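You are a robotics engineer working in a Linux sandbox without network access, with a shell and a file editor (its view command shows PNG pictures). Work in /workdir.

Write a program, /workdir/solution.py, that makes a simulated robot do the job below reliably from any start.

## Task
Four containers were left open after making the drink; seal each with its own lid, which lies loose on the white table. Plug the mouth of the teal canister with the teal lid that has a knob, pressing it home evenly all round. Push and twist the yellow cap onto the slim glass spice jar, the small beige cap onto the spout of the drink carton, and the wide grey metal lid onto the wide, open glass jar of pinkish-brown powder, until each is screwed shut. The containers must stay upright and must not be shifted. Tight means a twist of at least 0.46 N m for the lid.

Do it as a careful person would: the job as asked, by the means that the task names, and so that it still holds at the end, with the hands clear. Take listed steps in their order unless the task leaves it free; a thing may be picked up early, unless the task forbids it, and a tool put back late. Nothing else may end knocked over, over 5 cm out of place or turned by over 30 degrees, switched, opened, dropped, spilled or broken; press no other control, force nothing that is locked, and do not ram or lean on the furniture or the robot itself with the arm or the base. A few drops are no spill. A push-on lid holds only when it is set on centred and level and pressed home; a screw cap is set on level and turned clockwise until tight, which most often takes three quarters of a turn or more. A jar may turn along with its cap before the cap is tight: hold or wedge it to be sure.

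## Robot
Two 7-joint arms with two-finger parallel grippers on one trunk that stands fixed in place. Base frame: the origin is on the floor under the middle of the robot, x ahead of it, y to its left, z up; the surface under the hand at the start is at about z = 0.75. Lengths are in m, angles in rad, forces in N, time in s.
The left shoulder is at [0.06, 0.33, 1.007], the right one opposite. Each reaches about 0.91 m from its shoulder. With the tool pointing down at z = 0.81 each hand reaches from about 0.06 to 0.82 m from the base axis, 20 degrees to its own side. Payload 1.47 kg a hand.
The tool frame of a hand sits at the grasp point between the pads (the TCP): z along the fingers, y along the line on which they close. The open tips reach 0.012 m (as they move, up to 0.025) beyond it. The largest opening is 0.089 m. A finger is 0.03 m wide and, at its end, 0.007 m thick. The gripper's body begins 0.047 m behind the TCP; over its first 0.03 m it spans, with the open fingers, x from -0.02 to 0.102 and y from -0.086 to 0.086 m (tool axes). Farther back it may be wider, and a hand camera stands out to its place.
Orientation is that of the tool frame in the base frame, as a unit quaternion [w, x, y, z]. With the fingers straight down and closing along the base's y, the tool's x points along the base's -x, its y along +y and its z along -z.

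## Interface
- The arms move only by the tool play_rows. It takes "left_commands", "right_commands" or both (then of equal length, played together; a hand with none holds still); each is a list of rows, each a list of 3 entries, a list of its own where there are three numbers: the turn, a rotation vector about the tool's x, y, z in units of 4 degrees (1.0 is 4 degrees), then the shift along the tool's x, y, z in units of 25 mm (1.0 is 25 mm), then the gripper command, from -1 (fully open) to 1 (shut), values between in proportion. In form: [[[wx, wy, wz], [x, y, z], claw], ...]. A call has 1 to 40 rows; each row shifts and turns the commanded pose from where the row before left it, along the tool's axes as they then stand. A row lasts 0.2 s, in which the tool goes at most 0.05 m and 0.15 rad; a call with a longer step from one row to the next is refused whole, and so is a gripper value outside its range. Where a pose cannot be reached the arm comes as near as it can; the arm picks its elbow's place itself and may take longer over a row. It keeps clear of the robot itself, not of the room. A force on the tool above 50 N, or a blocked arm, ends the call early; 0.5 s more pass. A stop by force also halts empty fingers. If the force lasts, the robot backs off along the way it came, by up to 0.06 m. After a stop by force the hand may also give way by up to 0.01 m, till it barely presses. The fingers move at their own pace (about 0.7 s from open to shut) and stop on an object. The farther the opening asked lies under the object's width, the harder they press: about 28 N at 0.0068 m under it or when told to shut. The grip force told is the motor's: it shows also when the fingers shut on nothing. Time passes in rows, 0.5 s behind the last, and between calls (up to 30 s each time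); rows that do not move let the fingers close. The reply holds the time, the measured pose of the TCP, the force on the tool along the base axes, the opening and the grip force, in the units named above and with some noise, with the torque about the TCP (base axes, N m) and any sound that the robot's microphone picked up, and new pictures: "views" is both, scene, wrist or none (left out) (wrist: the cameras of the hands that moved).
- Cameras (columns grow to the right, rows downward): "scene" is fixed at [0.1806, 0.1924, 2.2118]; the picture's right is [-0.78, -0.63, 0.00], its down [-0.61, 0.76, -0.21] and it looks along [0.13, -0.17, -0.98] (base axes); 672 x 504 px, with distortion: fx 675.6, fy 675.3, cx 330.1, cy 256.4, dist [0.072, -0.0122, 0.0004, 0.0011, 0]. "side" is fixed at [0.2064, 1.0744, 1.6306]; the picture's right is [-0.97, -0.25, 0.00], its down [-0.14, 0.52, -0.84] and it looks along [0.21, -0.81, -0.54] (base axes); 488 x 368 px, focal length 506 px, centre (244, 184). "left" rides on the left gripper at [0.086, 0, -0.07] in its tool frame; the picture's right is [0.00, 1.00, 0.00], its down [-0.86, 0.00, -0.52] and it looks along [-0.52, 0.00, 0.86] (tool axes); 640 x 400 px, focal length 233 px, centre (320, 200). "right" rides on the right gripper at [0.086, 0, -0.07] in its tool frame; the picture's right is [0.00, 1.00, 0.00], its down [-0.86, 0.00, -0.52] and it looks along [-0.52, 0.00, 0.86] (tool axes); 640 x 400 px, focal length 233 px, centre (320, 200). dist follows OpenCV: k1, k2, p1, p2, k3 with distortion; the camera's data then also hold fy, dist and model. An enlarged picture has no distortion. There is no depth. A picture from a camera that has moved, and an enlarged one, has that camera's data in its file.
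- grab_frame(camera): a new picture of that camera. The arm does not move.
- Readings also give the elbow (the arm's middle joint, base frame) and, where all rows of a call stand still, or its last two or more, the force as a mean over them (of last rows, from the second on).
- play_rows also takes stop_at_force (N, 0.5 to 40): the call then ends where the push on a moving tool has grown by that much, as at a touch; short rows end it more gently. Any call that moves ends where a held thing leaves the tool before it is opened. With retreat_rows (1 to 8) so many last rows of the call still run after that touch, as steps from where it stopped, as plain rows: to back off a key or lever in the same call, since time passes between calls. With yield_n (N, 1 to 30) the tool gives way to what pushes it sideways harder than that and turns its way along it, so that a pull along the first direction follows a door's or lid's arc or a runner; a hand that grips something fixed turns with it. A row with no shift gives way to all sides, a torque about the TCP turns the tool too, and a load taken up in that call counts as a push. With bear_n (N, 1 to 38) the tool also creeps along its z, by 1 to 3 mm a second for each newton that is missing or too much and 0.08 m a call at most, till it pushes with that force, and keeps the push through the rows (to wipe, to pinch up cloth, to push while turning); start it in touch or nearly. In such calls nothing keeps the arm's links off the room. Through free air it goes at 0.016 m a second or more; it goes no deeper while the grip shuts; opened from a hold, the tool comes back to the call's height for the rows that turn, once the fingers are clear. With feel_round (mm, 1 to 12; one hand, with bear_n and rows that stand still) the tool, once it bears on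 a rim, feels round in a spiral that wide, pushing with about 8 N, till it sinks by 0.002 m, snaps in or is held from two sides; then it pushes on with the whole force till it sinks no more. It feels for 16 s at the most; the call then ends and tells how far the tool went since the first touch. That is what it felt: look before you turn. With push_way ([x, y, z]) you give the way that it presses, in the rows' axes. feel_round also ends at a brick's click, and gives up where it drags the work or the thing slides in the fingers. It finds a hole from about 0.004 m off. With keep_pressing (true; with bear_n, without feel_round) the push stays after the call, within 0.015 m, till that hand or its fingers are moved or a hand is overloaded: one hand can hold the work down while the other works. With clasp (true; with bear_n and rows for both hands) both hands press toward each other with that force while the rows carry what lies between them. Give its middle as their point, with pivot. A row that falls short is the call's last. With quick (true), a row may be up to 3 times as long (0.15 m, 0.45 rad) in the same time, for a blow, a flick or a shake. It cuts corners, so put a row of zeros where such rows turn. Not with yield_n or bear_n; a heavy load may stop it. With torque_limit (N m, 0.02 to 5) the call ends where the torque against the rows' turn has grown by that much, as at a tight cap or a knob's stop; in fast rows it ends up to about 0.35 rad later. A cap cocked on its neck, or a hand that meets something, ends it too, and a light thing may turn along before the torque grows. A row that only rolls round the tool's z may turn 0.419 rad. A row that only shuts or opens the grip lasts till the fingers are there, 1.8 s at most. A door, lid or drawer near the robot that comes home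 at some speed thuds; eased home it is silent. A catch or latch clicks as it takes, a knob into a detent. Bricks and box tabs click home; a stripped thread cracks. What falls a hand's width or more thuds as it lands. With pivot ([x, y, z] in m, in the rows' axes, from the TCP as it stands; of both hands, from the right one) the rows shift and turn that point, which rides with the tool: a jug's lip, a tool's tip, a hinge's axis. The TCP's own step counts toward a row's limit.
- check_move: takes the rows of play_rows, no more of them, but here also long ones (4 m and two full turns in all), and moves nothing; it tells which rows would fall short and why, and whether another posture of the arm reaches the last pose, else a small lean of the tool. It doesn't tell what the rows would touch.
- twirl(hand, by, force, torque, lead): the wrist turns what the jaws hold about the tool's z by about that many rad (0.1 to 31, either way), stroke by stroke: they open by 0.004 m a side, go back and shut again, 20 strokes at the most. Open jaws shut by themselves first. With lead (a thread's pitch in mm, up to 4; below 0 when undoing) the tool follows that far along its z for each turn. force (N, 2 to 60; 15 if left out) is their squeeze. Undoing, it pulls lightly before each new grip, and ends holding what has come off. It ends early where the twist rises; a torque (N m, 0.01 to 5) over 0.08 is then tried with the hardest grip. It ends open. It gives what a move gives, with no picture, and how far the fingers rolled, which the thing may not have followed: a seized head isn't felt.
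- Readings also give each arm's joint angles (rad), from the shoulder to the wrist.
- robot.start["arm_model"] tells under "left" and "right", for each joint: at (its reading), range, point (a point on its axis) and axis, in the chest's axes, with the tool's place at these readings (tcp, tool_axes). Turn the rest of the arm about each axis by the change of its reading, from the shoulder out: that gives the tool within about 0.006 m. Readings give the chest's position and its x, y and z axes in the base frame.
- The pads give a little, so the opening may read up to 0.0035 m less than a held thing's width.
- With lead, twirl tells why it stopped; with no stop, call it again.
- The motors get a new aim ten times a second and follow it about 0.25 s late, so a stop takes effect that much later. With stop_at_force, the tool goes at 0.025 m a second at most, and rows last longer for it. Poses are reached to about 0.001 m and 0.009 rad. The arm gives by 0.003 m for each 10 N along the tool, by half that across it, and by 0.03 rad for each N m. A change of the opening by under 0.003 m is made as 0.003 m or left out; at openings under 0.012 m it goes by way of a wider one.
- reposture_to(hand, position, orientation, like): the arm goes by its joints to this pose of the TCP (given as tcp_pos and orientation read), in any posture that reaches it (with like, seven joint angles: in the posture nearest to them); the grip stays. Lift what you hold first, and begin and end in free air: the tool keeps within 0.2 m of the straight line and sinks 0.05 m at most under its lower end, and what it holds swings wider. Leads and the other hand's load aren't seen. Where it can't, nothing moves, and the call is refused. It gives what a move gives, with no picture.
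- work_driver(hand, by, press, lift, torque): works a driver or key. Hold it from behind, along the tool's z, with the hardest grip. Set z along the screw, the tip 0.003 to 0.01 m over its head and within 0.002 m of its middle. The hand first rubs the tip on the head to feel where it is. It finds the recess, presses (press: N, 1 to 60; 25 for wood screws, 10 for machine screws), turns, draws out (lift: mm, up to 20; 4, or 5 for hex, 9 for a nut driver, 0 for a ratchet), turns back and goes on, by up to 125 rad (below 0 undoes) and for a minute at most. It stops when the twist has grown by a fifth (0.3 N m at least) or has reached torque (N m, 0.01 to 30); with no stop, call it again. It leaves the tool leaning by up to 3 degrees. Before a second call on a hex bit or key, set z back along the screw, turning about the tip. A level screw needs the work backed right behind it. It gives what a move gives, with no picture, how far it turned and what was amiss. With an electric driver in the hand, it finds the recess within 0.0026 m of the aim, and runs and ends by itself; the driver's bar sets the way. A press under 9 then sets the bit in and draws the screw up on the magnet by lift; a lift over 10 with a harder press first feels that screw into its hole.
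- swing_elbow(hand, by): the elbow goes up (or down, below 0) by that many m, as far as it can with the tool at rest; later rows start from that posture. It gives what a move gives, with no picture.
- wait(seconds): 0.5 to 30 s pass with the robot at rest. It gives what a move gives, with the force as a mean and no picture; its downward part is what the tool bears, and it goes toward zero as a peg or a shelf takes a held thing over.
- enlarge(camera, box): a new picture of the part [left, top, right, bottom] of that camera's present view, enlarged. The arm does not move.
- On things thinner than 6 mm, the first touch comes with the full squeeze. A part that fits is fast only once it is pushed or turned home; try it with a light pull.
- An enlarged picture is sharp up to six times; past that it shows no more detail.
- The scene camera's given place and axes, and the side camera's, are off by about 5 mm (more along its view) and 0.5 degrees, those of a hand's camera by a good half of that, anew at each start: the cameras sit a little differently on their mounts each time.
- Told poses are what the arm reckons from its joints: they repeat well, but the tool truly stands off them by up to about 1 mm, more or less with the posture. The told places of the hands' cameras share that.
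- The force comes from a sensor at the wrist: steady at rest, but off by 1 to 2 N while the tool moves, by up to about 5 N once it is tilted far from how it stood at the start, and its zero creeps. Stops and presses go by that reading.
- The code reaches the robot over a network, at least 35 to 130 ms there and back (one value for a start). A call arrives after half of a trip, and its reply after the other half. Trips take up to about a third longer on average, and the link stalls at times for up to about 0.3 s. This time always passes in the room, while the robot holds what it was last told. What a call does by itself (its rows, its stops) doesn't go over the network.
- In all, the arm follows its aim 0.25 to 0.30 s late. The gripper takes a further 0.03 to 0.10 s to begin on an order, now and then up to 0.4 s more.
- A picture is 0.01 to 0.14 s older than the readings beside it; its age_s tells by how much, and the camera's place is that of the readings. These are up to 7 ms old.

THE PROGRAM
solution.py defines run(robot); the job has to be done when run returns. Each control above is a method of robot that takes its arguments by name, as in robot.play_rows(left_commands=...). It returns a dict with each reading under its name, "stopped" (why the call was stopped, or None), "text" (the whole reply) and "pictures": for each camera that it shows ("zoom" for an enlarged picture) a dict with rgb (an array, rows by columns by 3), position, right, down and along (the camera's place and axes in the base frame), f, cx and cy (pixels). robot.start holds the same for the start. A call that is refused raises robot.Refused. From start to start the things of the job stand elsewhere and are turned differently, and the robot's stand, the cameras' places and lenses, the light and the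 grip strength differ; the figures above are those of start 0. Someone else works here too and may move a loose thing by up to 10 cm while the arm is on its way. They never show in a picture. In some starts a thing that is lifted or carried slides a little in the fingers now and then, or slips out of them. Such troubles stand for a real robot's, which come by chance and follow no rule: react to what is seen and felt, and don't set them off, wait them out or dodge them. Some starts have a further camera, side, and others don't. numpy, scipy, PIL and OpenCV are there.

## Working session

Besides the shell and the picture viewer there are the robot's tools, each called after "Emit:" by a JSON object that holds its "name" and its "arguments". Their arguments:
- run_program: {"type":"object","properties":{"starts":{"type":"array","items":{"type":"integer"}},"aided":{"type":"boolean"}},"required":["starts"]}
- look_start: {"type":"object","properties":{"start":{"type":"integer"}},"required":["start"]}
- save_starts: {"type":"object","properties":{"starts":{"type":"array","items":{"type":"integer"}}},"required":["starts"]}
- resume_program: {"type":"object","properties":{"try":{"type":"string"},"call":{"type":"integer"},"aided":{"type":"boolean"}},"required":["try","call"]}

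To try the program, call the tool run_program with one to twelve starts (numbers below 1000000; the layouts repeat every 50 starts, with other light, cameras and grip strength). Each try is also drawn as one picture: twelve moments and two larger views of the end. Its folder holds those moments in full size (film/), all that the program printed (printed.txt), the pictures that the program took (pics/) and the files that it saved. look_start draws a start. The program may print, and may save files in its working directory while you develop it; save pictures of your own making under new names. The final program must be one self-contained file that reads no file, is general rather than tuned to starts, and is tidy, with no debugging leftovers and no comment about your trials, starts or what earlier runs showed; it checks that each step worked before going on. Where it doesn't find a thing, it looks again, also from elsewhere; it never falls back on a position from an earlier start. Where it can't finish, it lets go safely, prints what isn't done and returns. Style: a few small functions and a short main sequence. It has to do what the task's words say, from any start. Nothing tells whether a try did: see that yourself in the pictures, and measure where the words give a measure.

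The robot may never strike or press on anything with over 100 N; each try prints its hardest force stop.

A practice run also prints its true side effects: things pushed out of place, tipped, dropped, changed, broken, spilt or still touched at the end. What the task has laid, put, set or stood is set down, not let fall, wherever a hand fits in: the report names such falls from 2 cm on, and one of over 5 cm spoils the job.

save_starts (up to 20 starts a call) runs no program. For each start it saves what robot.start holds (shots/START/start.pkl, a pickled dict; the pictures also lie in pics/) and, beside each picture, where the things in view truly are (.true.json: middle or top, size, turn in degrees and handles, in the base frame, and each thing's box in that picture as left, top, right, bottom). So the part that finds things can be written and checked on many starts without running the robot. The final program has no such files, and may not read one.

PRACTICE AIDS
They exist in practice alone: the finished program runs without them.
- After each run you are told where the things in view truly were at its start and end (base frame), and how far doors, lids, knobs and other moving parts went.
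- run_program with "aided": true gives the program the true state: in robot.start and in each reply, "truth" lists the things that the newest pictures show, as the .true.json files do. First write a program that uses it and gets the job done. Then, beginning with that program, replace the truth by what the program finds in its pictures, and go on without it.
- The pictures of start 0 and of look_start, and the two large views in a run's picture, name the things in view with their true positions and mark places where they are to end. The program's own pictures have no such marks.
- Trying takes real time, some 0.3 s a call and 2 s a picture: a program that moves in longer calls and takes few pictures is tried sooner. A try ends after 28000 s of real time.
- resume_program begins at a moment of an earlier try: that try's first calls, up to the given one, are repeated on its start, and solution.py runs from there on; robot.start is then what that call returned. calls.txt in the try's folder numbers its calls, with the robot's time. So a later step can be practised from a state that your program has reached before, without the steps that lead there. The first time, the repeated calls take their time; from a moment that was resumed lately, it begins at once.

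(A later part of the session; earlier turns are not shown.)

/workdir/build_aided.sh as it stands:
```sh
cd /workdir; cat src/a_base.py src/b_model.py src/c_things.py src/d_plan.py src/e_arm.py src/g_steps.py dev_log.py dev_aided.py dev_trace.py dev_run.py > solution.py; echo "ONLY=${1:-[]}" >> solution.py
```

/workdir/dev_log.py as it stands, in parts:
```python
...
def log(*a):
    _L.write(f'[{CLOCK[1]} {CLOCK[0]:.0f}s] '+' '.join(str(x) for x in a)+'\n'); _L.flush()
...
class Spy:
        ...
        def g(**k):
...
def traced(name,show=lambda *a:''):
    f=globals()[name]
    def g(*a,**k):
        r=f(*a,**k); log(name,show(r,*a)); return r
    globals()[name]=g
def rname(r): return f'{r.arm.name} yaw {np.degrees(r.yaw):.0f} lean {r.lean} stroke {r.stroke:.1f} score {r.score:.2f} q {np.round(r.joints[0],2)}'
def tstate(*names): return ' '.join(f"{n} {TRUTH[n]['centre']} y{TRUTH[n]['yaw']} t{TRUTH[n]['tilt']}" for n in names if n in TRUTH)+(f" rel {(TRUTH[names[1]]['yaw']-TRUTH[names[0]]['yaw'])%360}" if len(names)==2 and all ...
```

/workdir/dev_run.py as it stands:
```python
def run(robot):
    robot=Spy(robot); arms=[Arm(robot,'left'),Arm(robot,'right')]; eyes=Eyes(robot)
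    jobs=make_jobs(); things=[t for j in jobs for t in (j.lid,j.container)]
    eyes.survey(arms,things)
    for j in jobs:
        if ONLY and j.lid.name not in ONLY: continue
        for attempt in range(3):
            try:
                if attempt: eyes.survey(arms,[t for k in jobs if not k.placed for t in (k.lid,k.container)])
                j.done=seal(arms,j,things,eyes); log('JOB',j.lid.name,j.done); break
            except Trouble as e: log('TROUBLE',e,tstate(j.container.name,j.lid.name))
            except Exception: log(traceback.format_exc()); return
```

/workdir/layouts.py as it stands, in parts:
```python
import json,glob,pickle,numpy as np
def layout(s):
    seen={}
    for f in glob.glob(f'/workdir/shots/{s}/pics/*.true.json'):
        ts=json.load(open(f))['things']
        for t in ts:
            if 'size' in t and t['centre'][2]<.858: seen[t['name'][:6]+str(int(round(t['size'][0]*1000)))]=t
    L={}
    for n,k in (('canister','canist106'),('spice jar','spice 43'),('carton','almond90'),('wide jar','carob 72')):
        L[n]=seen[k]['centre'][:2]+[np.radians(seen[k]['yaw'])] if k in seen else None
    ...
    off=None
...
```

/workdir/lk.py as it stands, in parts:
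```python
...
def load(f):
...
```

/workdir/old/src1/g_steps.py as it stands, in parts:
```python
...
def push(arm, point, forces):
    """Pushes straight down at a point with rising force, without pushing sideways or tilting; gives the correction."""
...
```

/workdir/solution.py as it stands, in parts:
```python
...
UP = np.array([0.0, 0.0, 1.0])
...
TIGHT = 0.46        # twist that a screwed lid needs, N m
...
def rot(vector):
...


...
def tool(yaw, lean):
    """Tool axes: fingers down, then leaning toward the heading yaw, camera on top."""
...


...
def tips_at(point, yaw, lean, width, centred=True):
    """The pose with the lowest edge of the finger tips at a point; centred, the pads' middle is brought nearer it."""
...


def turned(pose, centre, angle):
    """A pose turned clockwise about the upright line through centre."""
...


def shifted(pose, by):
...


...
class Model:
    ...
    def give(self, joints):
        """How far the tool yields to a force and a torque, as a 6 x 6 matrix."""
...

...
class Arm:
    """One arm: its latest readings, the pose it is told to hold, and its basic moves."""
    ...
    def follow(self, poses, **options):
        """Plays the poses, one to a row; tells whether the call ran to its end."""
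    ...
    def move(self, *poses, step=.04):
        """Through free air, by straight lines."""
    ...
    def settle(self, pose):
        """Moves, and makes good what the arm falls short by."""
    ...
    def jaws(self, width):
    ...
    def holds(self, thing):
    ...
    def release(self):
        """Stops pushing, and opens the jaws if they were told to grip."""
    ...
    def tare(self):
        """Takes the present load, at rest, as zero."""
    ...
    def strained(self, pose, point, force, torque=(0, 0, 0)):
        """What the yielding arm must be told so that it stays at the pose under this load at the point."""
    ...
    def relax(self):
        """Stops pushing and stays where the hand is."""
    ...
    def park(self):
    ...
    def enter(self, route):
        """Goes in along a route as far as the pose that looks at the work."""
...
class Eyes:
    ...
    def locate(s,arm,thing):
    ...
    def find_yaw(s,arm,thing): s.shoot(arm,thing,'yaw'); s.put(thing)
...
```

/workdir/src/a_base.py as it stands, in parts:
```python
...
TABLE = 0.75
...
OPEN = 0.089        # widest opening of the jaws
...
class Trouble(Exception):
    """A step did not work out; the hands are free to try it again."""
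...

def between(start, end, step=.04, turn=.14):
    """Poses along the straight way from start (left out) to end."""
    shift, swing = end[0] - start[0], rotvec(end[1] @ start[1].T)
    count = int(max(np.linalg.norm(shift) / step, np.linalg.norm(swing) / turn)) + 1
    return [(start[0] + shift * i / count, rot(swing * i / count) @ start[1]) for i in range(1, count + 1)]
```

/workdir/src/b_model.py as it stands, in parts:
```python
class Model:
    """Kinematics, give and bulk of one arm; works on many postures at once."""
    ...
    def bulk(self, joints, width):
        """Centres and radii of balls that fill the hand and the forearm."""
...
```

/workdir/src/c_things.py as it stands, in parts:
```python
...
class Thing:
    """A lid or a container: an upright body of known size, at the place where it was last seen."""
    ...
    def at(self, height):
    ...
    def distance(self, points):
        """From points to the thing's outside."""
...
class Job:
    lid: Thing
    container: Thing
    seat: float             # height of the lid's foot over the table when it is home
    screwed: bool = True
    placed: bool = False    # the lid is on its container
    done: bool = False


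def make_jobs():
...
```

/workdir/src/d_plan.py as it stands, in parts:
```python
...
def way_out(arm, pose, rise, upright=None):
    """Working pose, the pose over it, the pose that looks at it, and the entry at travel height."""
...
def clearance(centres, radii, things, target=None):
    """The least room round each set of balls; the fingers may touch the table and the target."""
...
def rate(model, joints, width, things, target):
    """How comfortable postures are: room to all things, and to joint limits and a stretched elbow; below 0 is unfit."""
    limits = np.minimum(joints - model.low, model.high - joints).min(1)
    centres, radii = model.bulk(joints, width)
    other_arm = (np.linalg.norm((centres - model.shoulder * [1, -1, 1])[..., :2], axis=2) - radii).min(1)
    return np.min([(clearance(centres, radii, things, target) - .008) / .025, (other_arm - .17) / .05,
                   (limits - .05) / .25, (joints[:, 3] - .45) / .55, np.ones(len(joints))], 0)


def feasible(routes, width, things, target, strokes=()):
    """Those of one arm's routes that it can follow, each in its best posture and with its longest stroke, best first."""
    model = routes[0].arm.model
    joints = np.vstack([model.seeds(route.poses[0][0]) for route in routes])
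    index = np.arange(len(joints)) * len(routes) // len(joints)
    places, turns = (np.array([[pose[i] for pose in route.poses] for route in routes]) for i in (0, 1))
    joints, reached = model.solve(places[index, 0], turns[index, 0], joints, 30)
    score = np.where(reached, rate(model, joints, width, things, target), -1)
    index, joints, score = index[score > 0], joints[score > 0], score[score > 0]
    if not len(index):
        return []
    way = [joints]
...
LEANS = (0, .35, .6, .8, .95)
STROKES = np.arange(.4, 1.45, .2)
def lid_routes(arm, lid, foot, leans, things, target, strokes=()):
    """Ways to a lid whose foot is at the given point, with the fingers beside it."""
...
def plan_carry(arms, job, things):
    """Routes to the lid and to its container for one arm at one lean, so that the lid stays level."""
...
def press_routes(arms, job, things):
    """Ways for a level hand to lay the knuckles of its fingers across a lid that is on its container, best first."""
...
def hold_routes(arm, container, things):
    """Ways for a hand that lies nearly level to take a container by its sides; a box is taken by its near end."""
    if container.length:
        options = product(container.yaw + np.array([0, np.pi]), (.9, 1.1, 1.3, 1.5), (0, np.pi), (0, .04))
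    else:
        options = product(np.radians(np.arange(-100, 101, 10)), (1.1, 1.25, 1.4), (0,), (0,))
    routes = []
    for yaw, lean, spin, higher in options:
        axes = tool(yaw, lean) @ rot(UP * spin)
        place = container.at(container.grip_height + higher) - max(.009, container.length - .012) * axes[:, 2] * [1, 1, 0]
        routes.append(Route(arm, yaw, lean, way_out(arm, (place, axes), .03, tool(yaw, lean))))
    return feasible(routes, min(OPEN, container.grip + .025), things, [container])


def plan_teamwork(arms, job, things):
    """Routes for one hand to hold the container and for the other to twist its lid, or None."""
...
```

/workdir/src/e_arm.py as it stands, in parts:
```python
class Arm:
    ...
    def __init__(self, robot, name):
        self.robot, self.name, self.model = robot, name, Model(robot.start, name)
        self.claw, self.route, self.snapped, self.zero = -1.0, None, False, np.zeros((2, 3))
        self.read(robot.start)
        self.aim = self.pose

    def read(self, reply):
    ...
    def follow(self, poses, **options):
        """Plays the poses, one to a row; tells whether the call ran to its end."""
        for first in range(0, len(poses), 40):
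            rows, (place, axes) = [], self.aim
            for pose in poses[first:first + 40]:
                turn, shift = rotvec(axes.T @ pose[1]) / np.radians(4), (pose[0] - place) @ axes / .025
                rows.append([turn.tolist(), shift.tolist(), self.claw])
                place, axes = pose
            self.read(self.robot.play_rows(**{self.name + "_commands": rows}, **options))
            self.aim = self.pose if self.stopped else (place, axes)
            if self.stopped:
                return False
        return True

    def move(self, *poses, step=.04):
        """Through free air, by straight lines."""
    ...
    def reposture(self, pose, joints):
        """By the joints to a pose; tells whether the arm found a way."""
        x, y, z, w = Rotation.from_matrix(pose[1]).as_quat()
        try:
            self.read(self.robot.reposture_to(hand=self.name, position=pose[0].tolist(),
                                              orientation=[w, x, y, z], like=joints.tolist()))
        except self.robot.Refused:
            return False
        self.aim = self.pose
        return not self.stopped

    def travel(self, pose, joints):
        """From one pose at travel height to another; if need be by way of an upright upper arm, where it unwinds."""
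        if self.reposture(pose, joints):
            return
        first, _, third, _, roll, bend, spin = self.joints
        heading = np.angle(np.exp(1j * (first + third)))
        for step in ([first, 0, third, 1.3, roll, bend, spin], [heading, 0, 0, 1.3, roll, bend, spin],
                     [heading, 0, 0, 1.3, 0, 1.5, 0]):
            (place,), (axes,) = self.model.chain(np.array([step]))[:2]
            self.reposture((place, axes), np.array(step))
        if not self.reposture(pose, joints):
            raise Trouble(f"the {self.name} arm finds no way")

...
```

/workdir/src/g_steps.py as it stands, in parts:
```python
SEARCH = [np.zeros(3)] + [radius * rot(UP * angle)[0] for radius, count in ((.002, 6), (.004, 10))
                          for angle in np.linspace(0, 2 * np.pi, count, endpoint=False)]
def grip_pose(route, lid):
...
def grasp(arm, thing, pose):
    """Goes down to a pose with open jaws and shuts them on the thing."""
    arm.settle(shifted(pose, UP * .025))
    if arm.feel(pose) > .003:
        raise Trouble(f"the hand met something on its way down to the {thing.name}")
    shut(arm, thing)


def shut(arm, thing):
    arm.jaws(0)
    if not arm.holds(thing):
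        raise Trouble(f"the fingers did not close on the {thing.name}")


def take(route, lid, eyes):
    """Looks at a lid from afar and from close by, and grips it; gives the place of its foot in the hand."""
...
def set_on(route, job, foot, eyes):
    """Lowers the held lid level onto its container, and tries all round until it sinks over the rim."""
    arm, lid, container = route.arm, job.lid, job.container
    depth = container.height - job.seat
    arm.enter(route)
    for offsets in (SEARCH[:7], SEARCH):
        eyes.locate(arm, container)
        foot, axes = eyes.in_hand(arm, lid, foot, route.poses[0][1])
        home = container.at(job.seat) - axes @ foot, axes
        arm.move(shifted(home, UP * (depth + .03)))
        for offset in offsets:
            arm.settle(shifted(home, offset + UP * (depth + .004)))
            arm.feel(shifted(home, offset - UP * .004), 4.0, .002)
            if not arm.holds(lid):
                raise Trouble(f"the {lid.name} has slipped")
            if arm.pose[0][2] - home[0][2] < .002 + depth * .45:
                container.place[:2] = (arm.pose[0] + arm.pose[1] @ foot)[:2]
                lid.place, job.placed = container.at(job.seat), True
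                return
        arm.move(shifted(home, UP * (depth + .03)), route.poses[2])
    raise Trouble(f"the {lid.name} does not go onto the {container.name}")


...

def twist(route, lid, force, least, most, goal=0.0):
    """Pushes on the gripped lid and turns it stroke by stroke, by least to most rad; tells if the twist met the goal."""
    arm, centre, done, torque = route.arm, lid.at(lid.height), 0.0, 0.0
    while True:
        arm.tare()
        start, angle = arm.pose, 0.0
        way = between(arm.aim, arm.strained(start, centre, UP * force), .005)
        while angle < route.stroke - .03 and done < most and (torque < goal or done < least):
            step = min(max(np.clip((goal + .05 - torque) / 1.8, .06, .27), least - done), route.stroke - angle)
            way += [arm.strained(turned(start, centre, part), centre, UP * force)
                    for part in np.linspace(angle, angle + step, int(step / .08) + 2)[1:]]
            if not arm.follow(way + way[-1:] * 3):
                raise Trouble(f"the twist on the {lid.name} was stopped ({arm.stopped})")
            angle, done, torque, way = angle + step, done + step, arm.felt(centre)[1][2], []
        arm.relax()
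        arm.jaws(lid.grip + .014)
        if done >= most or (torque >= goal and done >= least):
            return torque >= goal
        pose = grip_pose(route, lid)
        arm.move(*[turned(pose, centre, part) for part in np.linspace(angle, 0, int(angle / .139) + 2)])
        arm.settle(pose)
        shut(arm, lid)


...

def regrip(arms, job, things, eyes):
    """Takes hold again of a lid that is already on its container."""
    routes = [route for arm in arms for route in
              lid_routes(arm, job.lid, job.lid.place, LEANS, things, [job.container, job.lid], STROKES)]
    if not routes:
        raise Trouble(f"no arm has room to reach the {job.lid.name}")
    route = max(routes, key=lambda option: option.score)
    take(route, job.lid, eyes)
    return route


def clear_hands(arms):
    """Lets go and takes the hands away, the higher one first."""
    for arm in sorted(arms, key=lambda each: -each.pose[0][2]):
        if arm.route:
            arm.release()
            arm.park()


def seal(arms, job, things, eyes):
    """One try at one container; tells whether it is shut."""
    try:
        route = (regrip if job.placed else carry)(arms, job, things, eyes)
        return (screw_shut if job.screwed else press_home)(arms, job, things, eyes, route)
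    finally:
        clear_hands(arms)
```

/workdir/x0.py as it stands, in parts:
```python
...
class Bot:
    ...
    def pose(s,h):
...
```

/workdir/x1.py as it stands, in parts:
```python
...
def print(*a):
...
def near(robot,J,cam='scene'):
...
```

View /workdir/v/a.png

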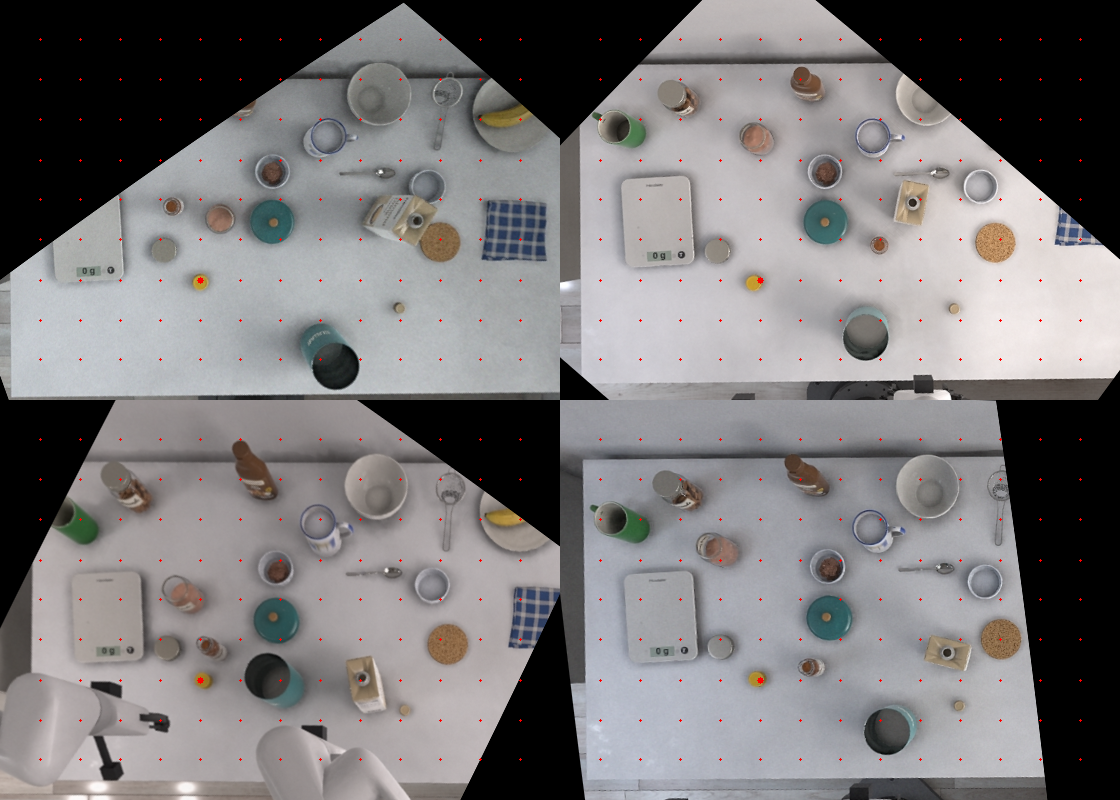

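```bash
cd /workdir && cp -r src old/src2 && python - <<'E'
import re
def sub(f,a,b):
    s=open(f).read(); assert s.count(a)==1,(f,a,s.count(a)); open(f,'w').write(s.replace(a,b))
f='src/d_plan.py'
sub(f,'''    other_arm = (np.linalg.norm((centres - model.shoulder * [1, -1, 1])[..., :2], axis=2) - radii).min(1)
    return np.min([(clearance(centres, radii, things, target) - .008) / .025, (other_arm - .17) / .05,
                   (limits - .05) / .25, (joints[:, 3] - .45) / .55, np.ones(len(joints))], 0)
''','''    own, other = (np.linalg.norm((centres - model.shoulder * [1, side, 1])[..., :2], axis=2) - radii for side in (1, -1))
    return np.min([(clearance(centres, radii, things, target) - .008) / .025, (other.min(1) - .17) / .05,
                   (own[:, :len(model.HAND)].min(1) - .09) / .05, (limits - .05) / .25, (joints[:, 3] - .4) / .6,
                   np.ones(len(joints))], 0)
''')
sub(f,'''    model = routes[0].arm.model
''','''    model, barred = routes[0].arm.model, routes[0].arm.barred
    routes = [route for route in routes if not any(near(pose, bad) for pose in route.poses for bad in barred)]
    if not routes:
        return []
''')
sub(f,'''(.9, 1.1, 1.3, 1.5), (0, np.pi), (0, .04))''','''(.5, .7, .9, 1.1, 1.3, 1.5), (0, np.pi), (0, .04, .06))''')
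sub('src/a_base.py','''def between(''','''def near(pose, other):
    return np.linalg.norm(pose[0] - other[0]) < .05 and np.linalg.norm(pose[1] - other[1]) < .4


def between(''')
sub('src/c_things.py','''    placed: bool = False    # the lid is on its container
''','''    placed: bool = False    # the lid is on its container
    turned: float = 0       # how far it has been turned there, rad
    snug: bool = False      # it has been run down its thread
''')
f='src/e_arm.py'
sub(f,'''        self.read(robot.start)
''','''        self.barred = []        # poses that it turned out not to reach
        self.read(robot.start)
''')
sub(f,'''            self.aim = self.pose
            raise Trouble(f"the {self.name} hand did not''','''            self.aim, self.barred = self.pose, self.barred + list(poses) * (not self.stopped)
            raise Trouble(f"the {self.name} hand did not''')
sub(f,'''        return not self.stopped

    def travel''','''        if self.stopped:
            raise Trouble(f"the {self.name} arm was stopped on its way ({self.stopped})")
        return True

    def travel''')
sub(f,'''            raise Trouble(f"the {self.name} arm finds no way")''','''            self.barred.append(pose)
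            raise Trouble(f"the {self.name} arm finds no way")''')
E
cat > p5.py <<'E'
import time,sys
exec(''.join(open(f'src/{n}.py').read() for n in ('a_base','b_model','c_things','d_plan')))
from layouts import *
class A:
    def __init__(s,st,n): s.name=n; s.model=Model(st,n); s.barred=[]
CL=[('dish',.27,-.175,.045,.03),('mug',.35,-.31,.05,.1),('handle',.35,-.37,.02,.09),('syrup',.47,-.12,.04,.18),('almond',.44,.19,.04,.115),('green',.36,.33,.045,.11),('bowl',.46,-.44,.08,.07),('bdish',.24,-.57,.045,.03)]
for s in map(int,sys.argv[1:]):
    st=pickle.load(open(f'shots/{s}/start.pkl','rb')); L=layout(s); arms=[A(st,'left'),A(st,'right')]
    jobs=make_jobs(); things=[t for j in jobs for t in (j.lid,j.container)]
    for t in things: t.place=np.r_[L[t.name][:2],TABLE]; t.yaw=L[t.name][2]
    y=np.r_[L['yellow cap'][:2],TABLE]
    cl=[Thing(n,r,h,0,0,0,y+[a,b,0]) for n,a,b,r,h in CL]+[Thing('scale',.085,.022,0,0,.11,y+[.15,.275,0])]
    out=f'{s:2d} '; t0=time.time()
    def f(r,w):
        c,rad=r.arm.model.bulk(r.joints,w); g=[((t.distance(c)-rad).min(),t.name) for t in cl]; g=min(g)
        return f'{r.arm.name[0]}{r.lean:.2f}/{r.score:.1f}'+(f' !{g[1]}{g[0]*1000:.0f}' if g[0]<.02 else '')
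    for j in jobs:
        try: a,b=plan_carry(arms,j,things); out+=f'| {f(a,j.lid.grip+.018)} {f(b,j.lid.grip+.018)} '
        except Trouble: out+='| NOCARRY '
        j.lid.place=j.container.at(j.seat)
        if j.screwed:
            tw=plan_teamwork(arms,j,things)
            if tw: out+=f'H{f(tw[0],min(OPEN,j.container.grip+.025))} {f(tw[1],j.lid.grip+.018)} '
            elif not j.container.length: r=press_routes(arms,j,things); out+=f'P{f(r[0],j.lid.grip-.023)} s{r[0].stroke} ' if r else 'NOPRESS'
            else: out+='SOLO '
    print(out,flush=True)
E
(OMP_NUM_THREADS=1 python p5.py $(seq 0 17) > v/p5a.txt 2>&1 &  OMP_NUM_THREADS=1 python p5.py $(seq 18 34) > v/p5b.txt 2>&1; wait); cat v/p5a.txt v/p5b.txt | cut -d'|' -f1,3-
```

```text
 0 | l0.00/1.0 l0.00/1.6 Hr1.40/-0.2 l0.00/1.2 | r0.00/0.9 r0.00/1.6 Hl1.10/0.6 r0.00/1.2 | l0.35/0.9 l0.35/1.3 !syrup2 Hl1.10/-0.2 !syrup1 r1.10/0.5 
 1 | l0.00/1.0 l0.00/1.2 Hl1.40/-0.5 r1.25/0.5 | r0.00/1.0 r0.00/1.6 Hl1.10/0.6 r0.00/1.2 | l0.35/0.9 l0.35/1.5 Pl0.00/0.4 s0.3 
 2 | l0.00/1.0 l0.00/1.6 Hr1.40/-0.3 l0.00/1.2 | r0.95/0.7 r0.95/1.2 Hl1.10/0.6 r0.00/1.2 | l0.35/0.9 l0.35/1.4 Pl0.00/0.5 s0.3 
 3 | l0.00/1.0 l0.00/1.6 Hl1.40/-0.2 r0.00/1.1 | r0.00/1.0 r0.00/1.6 Hl0.90/0.5 r0.00/1.2 | l0.60/0.8 l0.60/1.2 Pl0.00/0.4 s0.3 
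 4 | l0.00/1.0 l0.00/1.6 Hr1.40/-0.2 l0.00/1.2 | r0.35/0.7 r0.35/1.4 Hr1.10/0.6 l1.10/-0.1 | l0.95/0.7 l0.95/1.1 Pl0.00/0.4 s0.3 
 5 | l0.35/0.9 l0.35/1.5 Hl1.40/-0.2 r0.35/1.1 | r0.00/0.6 r0.00/1.6 Hl1.10/0.6 r0.00/1.2 | l0.00/1.0 l0.00/1.6 Hl1.40/-0.2 r0.00/1.2 
 6 | l0.00/1.0 l0.00/1.6 Hl1.25/-0.1 r0.60/1.0 | r0.80/0.6 r0.80/1.3 Hl1.10/0.6 r0.00/1.2 | l0.60/0.8 l0.60/1.2 Pl0.00/0.4 s0.3 
 7 | l0.00/1.0 l0.00/1.6 Hl1.25/-0.1 r0.60/1.0 | r0.35/0.9 r0.35/1.4 Hl0.70/-0.1 r0.00/1.2 | l0.00/1.0 l0.00/1.5 Hl1.40/-0.2 !scale15 r0.95/0.4 
 8 | l0.00/0.4 l0.00/1.6 Hl1.25/-0.1 r0.60/1.0 | r0.00/1.0 r0.00/1.6 Hr1.10/0.6 l0.60/1.1 | l0.80/0.7 l0.80/1.2 Pl0.00/0.4 s0.3 
 9 | l0.60/0.8 l0.60/1.3 Pl0.00/0.7 s0.3 | r0.60/0.8 r0.60/1.3 SOLO | l0.60/0.8 l0.60/1.3 Hr1.40/-0.5 l0.35/0.6 
10 | l0.00/0.8 l0.00/1.6 Hr1.40/-0.2 l0.00/1.2 | r0.80/0.5 r0.80/1.3 Hr0.70/-0.0 l1.25/-0.1 | l0.00/0.8 l0.00/1.6 Pl0.00/0.5 s0.3 
11 | l0.00/0.9 l0.00/1.6 Hl1.25/-0.1 r0.60/1.0 | r0.35/0.8 r0.35/1.4 Hr0.50/0.6 l1.10/0.8 | l0.35/0.9 l0.35/1.4 Pl0.00/0.4 s0.3 
12 | l0.80/0.7 l0.80/1.2 Hr1.40/-0.6 l0.80/0.9 | r0.35/0.9 r0.35/1.4 Hl0.90/0.5 r0.35/1.1 | l0.95/0.7 l0.95/1.0 Pl0.00/0.4 s0.3 
13 | r0.00/1.0 r0.00/1.6 Hl1.40/-0.2 r0.00/1.2 | r0.35/0.9 r0.35/1.5 Hl0.90/0.0 r0.35/1.1 | l0.35/0.9 l0.35/1.4 Pl0.00/0.5 s0.3 
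14 | l0.00/1.0 l0.00/1.6 Hr1.40/-0.2 l0.00/1.2 | r0.00/0.8 r0.00/1.6 Hl0.70/0.0 r0.00/1.2 | l0.00/0.9 l0.00/1.6 Pl0.00/0.5 s0.3 
15 | l0.80/0.7 l0.80/1.3 Pl0.00/0.2 s0.15 | r0.35/0.6 r0.35/1.5 Hl0.90/0.5 r0.00/1.2 | l0.35/0.9 l0.35/1.4 Hl1.40/-0.2 !scale15 r0.95/0.8 
16 | l0.00/1.0 l0.00/1.6 Hl1.25/-0.1 r0.95/0.3 | r0.95/0.4 r0.95/1.2 Hr0.50/0.1 l1.10/0.8 | l0.35/0.9 l0.35/1.4 Pl0.00/0.4 s0.3 
17 | r0.35/0.9 r0.35/1.5 Hl1.40/-0.3 r0.00/1.2 | r0.00/1.0 r0.00/1.6 Hl0.70/-0.1 r0.00/1.2 | l0.35/0.9 l0.35/1.4 Hl1.10/-0.2 r1.10/0.7 
18 | l0.00/1.0 l0.00/1.2 Hr1.40/-0.2 l0.35/0.2 | r0.00/1.0 r0.00/1.6 Hl0.90/0.5 r0.00/1.2 | l0.60/0.8 l0.60/1.3 Hl1.25/-0.3 r1.25/-0.2 
19 | r0.00/0.5 r0.00/1.5 Hr1.40/-0.1 l0.80/1.0 | r0.00/1.0 r0.00/1.6 Hr1.10/0.6 l0.95/0.9 | l0.60/0.8 l0.60/1.3 Pl0.00/0.4 s0.3 
20 | l0.00/1.0 l0.00/1.6 Hr1.40/-0.4 l0.00/1.2 | r0.95/0.6 r0.95/1.2 Hr0.90/0.4 l0.35/1.1 | l0.35/0.8 l0.35/1.4 Pl0.00/0.4 s0.3 
21 | l0.00/0.7 l0.00/1.6 Hl1.40/-0.1 r0.00/1.2 | r0.60/0.3 r0.60/1.4 Hr1.10/0.6 l0.35/1.1 | l0.00/1.0 l0.00/1.6 Hr1.10/-0.2 l0.60/0.9 
22 | r0.00/1.0 r0.00/1.6 Hl1.40/-0.2 r0.00/1.2 | r0.00/1.0 r0.00/1.6 SOLO | l0.80/0.7 l0.80/1.2 Pl0.00/0.4 s0.3 
23 | l0.00/1.0 l0.00/1.6 Hl1.25/-0.1 r0.60/1.0 | r0.00/0.9 r0.00/1.6 Hr1.10/0.6 l0.00/1.2 | l0.60/0.8 l0.60/1.3 Pl0.00/0.4 s0.3 
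24 | l0.00/1.0 l0.00/1.6 Hl1.40/-0.2 r0.00/1.2 | NOCARRY Hl1.10/0.6 r0.00/1.2 | l0.60/0.8 l0.60/1.2 Pl0.00/0.4 s0.3 
25 | r0.00/1.0 r0.00/1.6 Hl1.40/-0.4 r0.00/1.2 | r0.00/1.0 r0.00/1.6 Hr0.90/0.4 l0.35/1.1 | l0.35/0.9 l0.35/1.4 Hl1.10/-0.2 r1.25/-0.4 
26 | l0.00/1.0 l0.00/1.5 Pl0.00/0.6 s0.15 | NOCARRY Hr0.70/-0.0 l1.25/0.7 | l0.35/0.9 l0.35/1.4 Pl0.00/0.4 s0.3 
27 | l0.00/1.0 l0.00/1.6 Hr1.25/-0.1 l0.60/1.0 | r0.00/1.0 r0.00/1.6 Hr0.70/-0.1 l0.00/1.2 | l0.00/0.6 l0.00/1.4 Pl0.00/0.5 s0.3 
28 | l0.00/0.9 l0.00/1.6 Hl1.25/-0.1 r0.60/1.0 | r0.00/1.0 r0.00/1.6 Hl1.10/0.6 r0.00/1.2 | l0.80/0.7 l0.80/1.1 Pl0.00/0.4 s0.3 
29 | l0.35/0.9 l0.35/1.4 Hl1.25/-0.2 r1.25/-0.2 | r0.00/1.0 r0.00/1.6 Hr0.50/0.6 l0.95/0.9 | l0.95/0.7 l0.95/0.6 Pl0.00/0.1 s0.15 
30 | l0.00/1.0 l0.00/1.6 Hl1.25/-0.2 r0.60/0.9 | r0.35/-0.1 r0.35/1.5 Hr0.90/0.5 l0.60/1.1 | l0.00/1.0 l0.00/1.4 Pl0.00/0.5 s0.3 
31 | l0.00/1.0 l0.00/1.6 Hl1.40/-0.1 !scale7 r0.95/0.9 | r0.00/1.0 r0.00/1.6 Hl1.10/0.6 r0.00/1.2 | l0.60/0.8 l0.60/1.3 !syrup13 Pl0.00/0.4 !syrup15 s0.3 
32 | l0.00/1.0 l0.00/1.6 Hl1.40/-0.1 r0.00/1.2 | r0.00/0.8 r0.00/1.6 Hr0.50/0.6 l0.95/0.9 | l0.35/0.9 l0.35/1.4 Pl0.00/0.4 s0.3 
33 | l0.00/1.0 l0.00/1.6 Hr1.40/-0.3 l0.00/1.2 | r0.00/1.0 r0.00/1.6 Hr1.10/0.6 l0.80/0.9 | l0.95/0.7 l0.95/0.9 Pl0.00/0.4 s0.3 
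34 | l0.00/1.0 l0.00/1.6 Hr1.40/-0.2 l0.00/1.2 | r0.00/1.0 r0.00/1.6 Hl0.90/0.6 r0.00/1.2 | l0.00/1.0 l0.00/1.6 Hr1.40/-0.3 l0.00/1.2 
```

```bash
cd /workdir && python - <<'E'
def sub(f,a,b):
    s=open(f).read(); assert s.count(a)==1,(f,a,s.count(a)); open(f,'w').write(s.replace(a,b))
sub('src/d_plan.py','way_out(arm, (place, axes), .03, tool(yaw, lean))','way_out(arm, (place, axes), .03, tool(yaw, lean / 2))')
s=open('src/g_steps.py').read()
head=s[:s.index('def twist(')]
head=head.replace('''    for offsets in (SEARCH[:7], SEARCH):
        eyes.locate''','''    for offsets in (SEARCH[:7], SEARCH):
        check_grip(arm, lid)
        eyes.locate''').replace('''            if not arm.holds(lid):
                raise Trouble(f"the {lid.name} has slipped")
''','''            check_grip(arm, lid)
''').replace('''    arm.settle(shifted(pose, UP * .025))
    if arm.feel(pose) > .003:
        raise Trouble(f"the hand met something on its way down to the {thing.name}")
    shut(arm, thing)


def shut(arm, thing):
    arm.jaws(0)
    if not arm.holds(thing):
        raise Trouble(f"the fingers did not close on the {thing.name}")
''','''    arm.settle(shifted(pose, UP * .025))
    if arm.feel(pose) > .003:
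        raise Trouble(f"the hand met something on its way down to the {thing.name}")
    arm.jaws(0)
    check_grip(arm, thing)


def check_grip(arm, thing):
    if not arm.holds(thing):
        raise Trouble(f"the {thing.name} is not between the fingers")
''')
tail='''def regrip(arms, job, things, eyes):
    """Takes hold again of a lid that is already on its container."""
    routes = [route for arm in arms for route in
              lid_routes(arm, job.lid, job.lid.place, LEANS, things, [job.container, job.lid], STROKES)]
    if not routes:
        raise Trouble(f"no arm has room to reach the {job.lid.name}")
    route = max(routes, key=lambda option: option.score)
    take(route, job.lid, eyes)
    return route


def twist(route, job, force, goal, least, most):
    """Pushes on the gripped lid and turns it stroke by stroke, to between least and most rad in all.

    Ends with open jaws, and tells whether the twist has reached the goal.
    """
    arm, lid, torque = route.arm, job.lid, 0.0
    centre = lid.at(lid.height)

    def finished():
        return job.turned >= most or (torque >= goal and job.turned >= least)

    while True:
        arm.tare()
        start, angle = arm.pose, 0.0
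        way = between(arm.aim, arm.strained(start, centre, UP * force), .005)
        while angle < route.stroke - .03 and not finished():
            step = min(max(np.clip((goal + .05 - torque) / 1.8, .09, .27), least - job.turned), route.stroke - angle)
            way += [arm.strained(turned(start, centre, part), centre, UP * force)
                    for part in np.linspace(angle, angle + step, int(step / .08) + 2)[1:]]
            if not arm.follow(way + way[-1:] * 3):
                raise Trouble(f"the twist on the {lid.name} was stopped ({arm.stopped})")
            angle, job.turned, torque, way = angle + step, job.turned + step, arm.felt(centre)[1][2], []
        arm.relax()
        arm.jaws(lid.grip + .014)
        if finished():
            return torque >= goal
        pose = grip_pose(route, lid)
        arm.move(*[turned(pose, centre, part) for part in np.linspace(angle, 0, int(angle / .139) + 2)])
        arm.settle(pose)
        arm.jaws(0)
        check_grip(arm, lid)


def find_seated(arm, job, eyes):
    """Backs off from a lid that is on its container and checks where the two stand."""
    arm.move(shifted(arm.pose, UP * .05))
    eyes.locate(arm, job.lid)
    job.container.place = job.lid.at(-job.seat)
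    if job.container.length:
        eyes.find_yaw(arm, job.container)


def touch(arm, pose):
    """Comes down on something that should be felt at the pose; gives how much higher it is."""
    arm.settle(shifted(pose, UP * .008))
    arm.tare()
    if arm.feel(shifted(pose, UP * -.007), step=.002) < .002:
        raise Trouble("there is nothing under the hand")
    return arm.pose[0][2] - pose[0][2]


def press(arm, point, peak, angle=0.0):
    """Presses straight down at a point, for a moment with the peak force, and turns about it meanwhile.

    The arm yields sideways too, so its aim is corrected at a lower force first, until the push is plumb and even.
    Gives the twist that is felt afterwards for each newton of push.
    """
    pose, extra = arm.pose, np.zeros((2, 3))
    heading = np.cross(pose[1][:, 1], UP)
    steady = min(.028 / arm.model.give(arm.joints)[2, 2], 34)

    def play(forces, angles):
        way = [arm.strained(turned(pose, point, part), point, UP * force + rot(-UP * part) @ extra[0],
                            rot(-UP * part) @ extra[1]) for force, part in zip(forces, angles)]
        arm.follow(between(arm.aim, way[0], .005) + way[1:] + way[-1:] * 3)
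        return arm.felt(point)

    for force in (14, steady, steady):
        felt, torque = play([force], [0])
        if arm.stopped:
            raise Trouble(f"the push was stopped ({arm.stopped})")
        extra += [UP * force - felt, -(torque @ heading) * heading]
    if abs(torque @ heading) > .015 * steady or felt[2] < .7 * steady:
        raise Trouble("the hand does not bear evenly")
    rows = np.arange(24)
    felt, torque = play(np.interp(rows, [0, 3, 14, 19], [steady, peak, peak, steady]), np.interp(rows, [3, 23], [0, angle]))
    share = 0 if arm.stopped else torque[2] / felt[2]
    arm.relax()
    return share


def press_home(route, job, eyes):
    """Presses on the knob of a push-on lid with shut fingers; tells whether the lid is then right down."""
    arm, lid = route.arm, job.lid
    arm.release()
    find_seated(arm, job, eyes)
    arm.jaws(0)
    pose = tips_at(lid.at(lid.height), route.yaw, route.lean, 0, False)
    touch(arm, pose)
    press(arm, lid.at(lid.height), 42)
    return touch(arm, pose) < (.002 if arm.snapped else .001)


def tighten_held(arms, job, things, eyes):
    """One hand holds the container while the other twists the lid."""
    team = plan_teamwork(arms, job, things)
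    if not team:
        return False
    (hold, turn), lid, container = team, job.lid, job.container
    hold.arm.enter(hold)
    hold.arm.jaws(container.grip + .025)
    eyes.locate(hold.arm, lid)
    grasp(hold.arm, container, shifted(hold.poses[0], lid.at(-job.seat) - container.place))
    take(turn, lid, eyes)
    return twist(turn, job, 0, TIGHT + .07, 0, job.turned + 6.5)


def tighten_pressed(arms, job, things, eyes):
    """Pins a jar to the table with a level hand on its lid, and twists."""
    routes, lid, peak = press_routes(arms, job, things), job.lid, 45.5
    if not routes:
        return False
    route, arm = routes[0], routes[0].arm
    arm.enter(route)
    arm.jaws(lid.grip - .023)
    arm.move(route.poses[1])
    for attempt in range(3):
        touch(arm, route.poses[0])
        # The jar creeps round before the twist is read, so three quarters of it are left to be felt.
        tight = press(arm, lid.at(lid.height), peak, route.stroke) * peak > .75 * TIGHT
        arm.move(shifted(arm.pose, UP * .008))
        if tight and attempt:
            break
    return tight


def tighten_gripped(arms, job, things, eyes):
    """Pins a carton to the table by its gripped cap, and twists."""
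    return twist(regrip(arms, job, things, eyes), job, 22, TIGHT, 0, job.turned + .5)


def clear_hands(arms):
    """Lets go and takes the hands away, the higher one first."""
    for arm in sorted(arms, key=lambda each: -each.pose[0][2]):
        if arm.route:
            arm.release()
            arm.park()


def seal(arms, job, things, eyes):
    """One try at one container; tells whether it is shut."""
    if not job.snug:
        route = (regrip if job.placed else carry)(arms, job, things, eyes)
        if not job.screwed:
            return press_home(route, job, eyes)
        twist(route, job, 15, 3.7 * job.container.radius, 3.6, 5.8)
        find_seated(route.arm, job, eyes)
        job.snug = True
    ways = [tighten_held, tighten_gripped if job.container.length else tighten_pressed]
    if job.container.radius > .035:     # wide enough for the table's friction to hold it
        ways.reverse()
    for way in ways:
        clear_hands(arms)
        if way(arms, job, things, eyes):
            return True
    return False


'''
open('src/g_steps.py','w').write(head+tail)
E
cat > dev_trace.py <<'E'
traced('plan_carry',lambda r,*a:rname(r[0])+' | '+rname(r[1]))
traced('plan_teamwork',lambda r,*a:r and rname(r[0])+' | '+rname(r[1]))
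traced('press_routes',lambda r,*a:r and rname(r[0]))
def _ts(arm,j):
    if not getattr(arm.robot,'blind',0): arm.robot.grab_frame(camera=arm.name)
    return tstate(j.container.name,j.lid.name)
traced('set_on',lambda r,rt,j,*a:tstate(j.container.name))
traced('twist',lambda r,rt,j,*a:f'{r} turned {j.turned:.1f} tq {rt.arm.last} '+_ts(rt.arm,j))
traced('tighten_pressed',lambda r,arms,j,*a:f'{r} '+''.join(_ts(x,j) for x in arms if x.route))
traced('press_home',lambda r,rt,j,*a:f'{r} snap {rt.arm.snapped} '+_ts(rt.arm,j))
traced('touch',lambda r,*a:f'{r*1000:.1f}'); traced('press',lambda r,a,p,pk,*x:f'{r*pk:.2f}')
_felt=Arm.felt
def felt(s,p):
    r=_felt(s,p); s.last=(getattr(s,'last',[])+[round(float(r[1][2]),2)])[-5:]; return r
Arm.felt=felt
_feel=Arm.feel
def feel(s,p,force=3.0,step=.004):
    r=_feel(s,p,force,step)
    if force==4: log('   peck',f'{(s.pose[0][2]-p[0][2])*1000-4:.1f}')
    return r
Arm.feel=feel
E
python - <<'E'
s=open('/workdir/dev_log.py').read()
s=s.replace("""f'{r.arm.name} yaw {np.degrees(r.yaw):.0f} lean {r.lean} stroke {r.stroke:.1f} score {r.score:.2f} q {np.round(r.joints[0],2)}'""","""f'{r.arm.name[0]} y{np.degrees(r.yaw):.0f} l{r.lean} s{r.stroke:.1f} {r.score:.1f}'""")
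s=s.replace("""f"{n} {TRUTH[n]['centre']} y{TRUTH[n]['yaw']} t{TRUTH[n]['tilt']}" ""","""f"{n[:4]} {np.round(np.array(TRUTH[n]['centre'])*1000).astype(int)} y{TRUTH[n]['yaw']:.0f} t{TRUTH[n]['tilt']}" """)
open('/workdir/dev_log.py','w').write(s)
s=open('/workdir/dev_run.py').read()
s=s.replace("""            except Exception: log(traceback.format_exc()); return""","""            except Exception: log(traceback.format_exc()); return
            finally: clear_hands(arms)""")
open('/workdir/dev_run.py','w').write(s)
E
sh build_aided.sh && python -c "
import ast;ast.parse(open('/workdir/solution.py').read())" && OMP_NUM_THREADS=1 python p5.py 22 7 10 13| cut -d'|' -f1,3-
```

```text
22 | r0.00/1.0 r0.00/1.6 Hr1.40/-0.2 l0.00/1.2 | r0.00/1.0 r0.00/1.6 SOLO | l0.80/0.7 l0.80/1.2 Pl0.00/0.4 s0.3 
 7 | l0.00/1.0 l0.00/1.6 Hl1.25/-0.1 r0.60/1.0 | r0.35/0.9 r0.35/1.4 Hl0.70/0.2 r0.00/1.1 | l0.00/1.0 l0.00/1.5 Hl1.40/-0.2 !scale15 r0.95/0.4 
10 | l0.00/0.8 l0.00/1.6 Hr1.40/-0.2 l0.00/1.2 | r0.80/0.5 r0.80/1.3 Hr0.90/0.4 l1.25/-0.1 | l0.00/0.8 l0.00/1.6 Pl0.00/0.5 s0.3 
13 | r0.00/1.0 r0.00/1.6 Hl1.40/-0.1 r0.00/1.2 | r0.35/0.9 r0.35/1.5 Hl1.10/0.3 r0.35/1.1 | l0.35/0.9 l0.35/1.4 Pl0.00/0.5 s0.3 
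```

```bash
cd /workdir && cat > q3.py <<'E'
import sys
exec(''.join(open(f'old/src2/{n}.py').read() for n in ('a_base','b_model','c_things','d_plan')))
from layouts import *
class A:
    def __init__(s,st,n): s.name=n; s.model=Model(st,n); s.barred=[]
for s in (7,22,11,16):
    st=pickle.load(open(f'shots/{s}/start.pkl','rb')); L=layout(s); arms=[A(st,'left'),A(st,'right')]
    jobs=make_jobs(); things=[t for j in jobs for t in (j.lid,j.container)]
    for t in things: t.place=np.r_[L[t.name][:2],TABLE]; t.yaw=L[t.name][2]
    for j in jobs[:3]: j.lid.place=j.container.at(j.seat)
    h,t=plan_teamwork(arms,jobs[2],things); m=h.arm.model
    c,r=m.bulk(h.joints,.086); own=(np.linalg.norm((c-m.shoulder)[...,:2],axis=2)-r)[:,:15]
    print(s,np.round(L['carton'],2),h.arm.name,round(np.degrees(h.yaw)),h.lean,np.round(own.min(1),3),np.round(c[:,14,2],2),np.round(h.joints[8],2))
E
python q3.py
```

```text
7 [ 0.37 -0.2  -2.65] right 28 0.9 [ 0.07   0.07   0.07   0.07   0.07   0.039  0.01  -0.015 -0.02  -0.02
 -0.02  -0.02  -0.02 ] [1.06 1.07 1.08 1.09 1.09 1.1  1.11 1.12 1.13 1.16 1.2  1.23 1.26] [-0.29 -1.33 -0.39  3.02 -2.71 -0.92 -1.16]
22 [ 0.42 -0.42  3.04] right 354 0.9 [0.109 0.109 0.109 0.109 0.109 0.078 0.049 0.023 0.004 0.004 0.004 0.004
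 0.004] [1.06 1.07 1.08 1.09 1.09 1.1  1.11 1.12 1.13 1.16 1.2  1.23 1.26] [-0.65 -1.15 -0.41  2.96 -2.73 -0.69 -1.09]
11 [ 0.38 -0.19  0.91] right 52 0.9 [0.142 0.142 0.142 0.142 0.142 0.129 0.122 0.121 0.122 0.122 0.122 0.122
 0.122] [1.06 1.07 1.08 1.09 1.09 1.1  1.11 1.12 1.13 1.16 1.2  1.23 1.26] [ 0.16 -0.59 -0.96  2.71 -2.59 -0.91 -1.97]
16 [ 0.37 -0.16  0.16] right 9 0.9 [0.114 0.114 0.114 0.114 0.114 0.094 0.078 0.069 0.068 0.068 0.068 0.068
 0.068] [1.06 1.07 1.08 1.09 1.09 1.1  1.11 1.12 1.13 1.16 1.2  1.23 1.26] [ 1.01 -0.78  0.71  2.87  2.58 -0.86  1.79]
```

```bash
cd /workdir && python - <<'E'
def sub(f,a,b):
    s=open(f).read(); assert s.count(a)==1,(f,a,s.count(a)); open(f,'w').write(s.replace(a,b))
f='src/d_plan.py'
sub(f,'''    own, other = (np.linalg.norm((centres - model.shoulder * [1, side, 1])[..., :2], axis=2) - radii for side in (1, -1))
''','''    own = np.linalg.norm(np.maximum(centres - model.shoulder, [-9, -9, 0]), axis=2) - radii
    other = np.linalg.norm((centres - model.shoulder * [1, -1, 1])[..., :2], axis=2) - radii
''')
sub(f,'.min(1) - .09) / .05','.min(1) - .1) / .05')
E
sh build_aided.sh; OMP_NUM_THREADS=1 python p5.py 22 7 10 16| cut -d'|' -f1,3-
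```

```text
22 | r0.00/1.0 r0.00/1.6 Hr1.40/-0.2 l0.00/1.2 | r0.00/1.0 r0.00/1.6 Hr0.90/-0.1 l0.95/0.7 | l0.80/0.7 l0.80/1.2 Pl0.00/0.4 s0.3 
 7 | l0.00/1.0 l0.00/1.6 Hl1.25/-0.1 r0.60/1.0 | r0.35/0.9 r0.35/1.5 Hl0.70/0.2 r0.00/1.1 | l0.00/1.0 l0.00/1.5 Hl1.40/-0.2 !scale15 r0.95/0.4 
10 | l0.00/0.8 l0.00/1.6 Hr1.40/-0.2 l0.00/1.2 | r0.80/0.5 r0.80/1.3 Hr0.90/0.4 l1.25/-0.1 | l0.00/0.8 l0.00/1.6 Pl0.00/0.5 s0.3 
16 | l0.00/1.0 l0.00/1.6 Hl1.40/-0.2 !scale5 r0.95/0.3 | r0.95/0.4 r0.95/1.2 Hr0.90/0.2 l0.00/1.2 | l0.35/0.9 l0.35/1.4 Pl0.00/0.4 s0.3 
```

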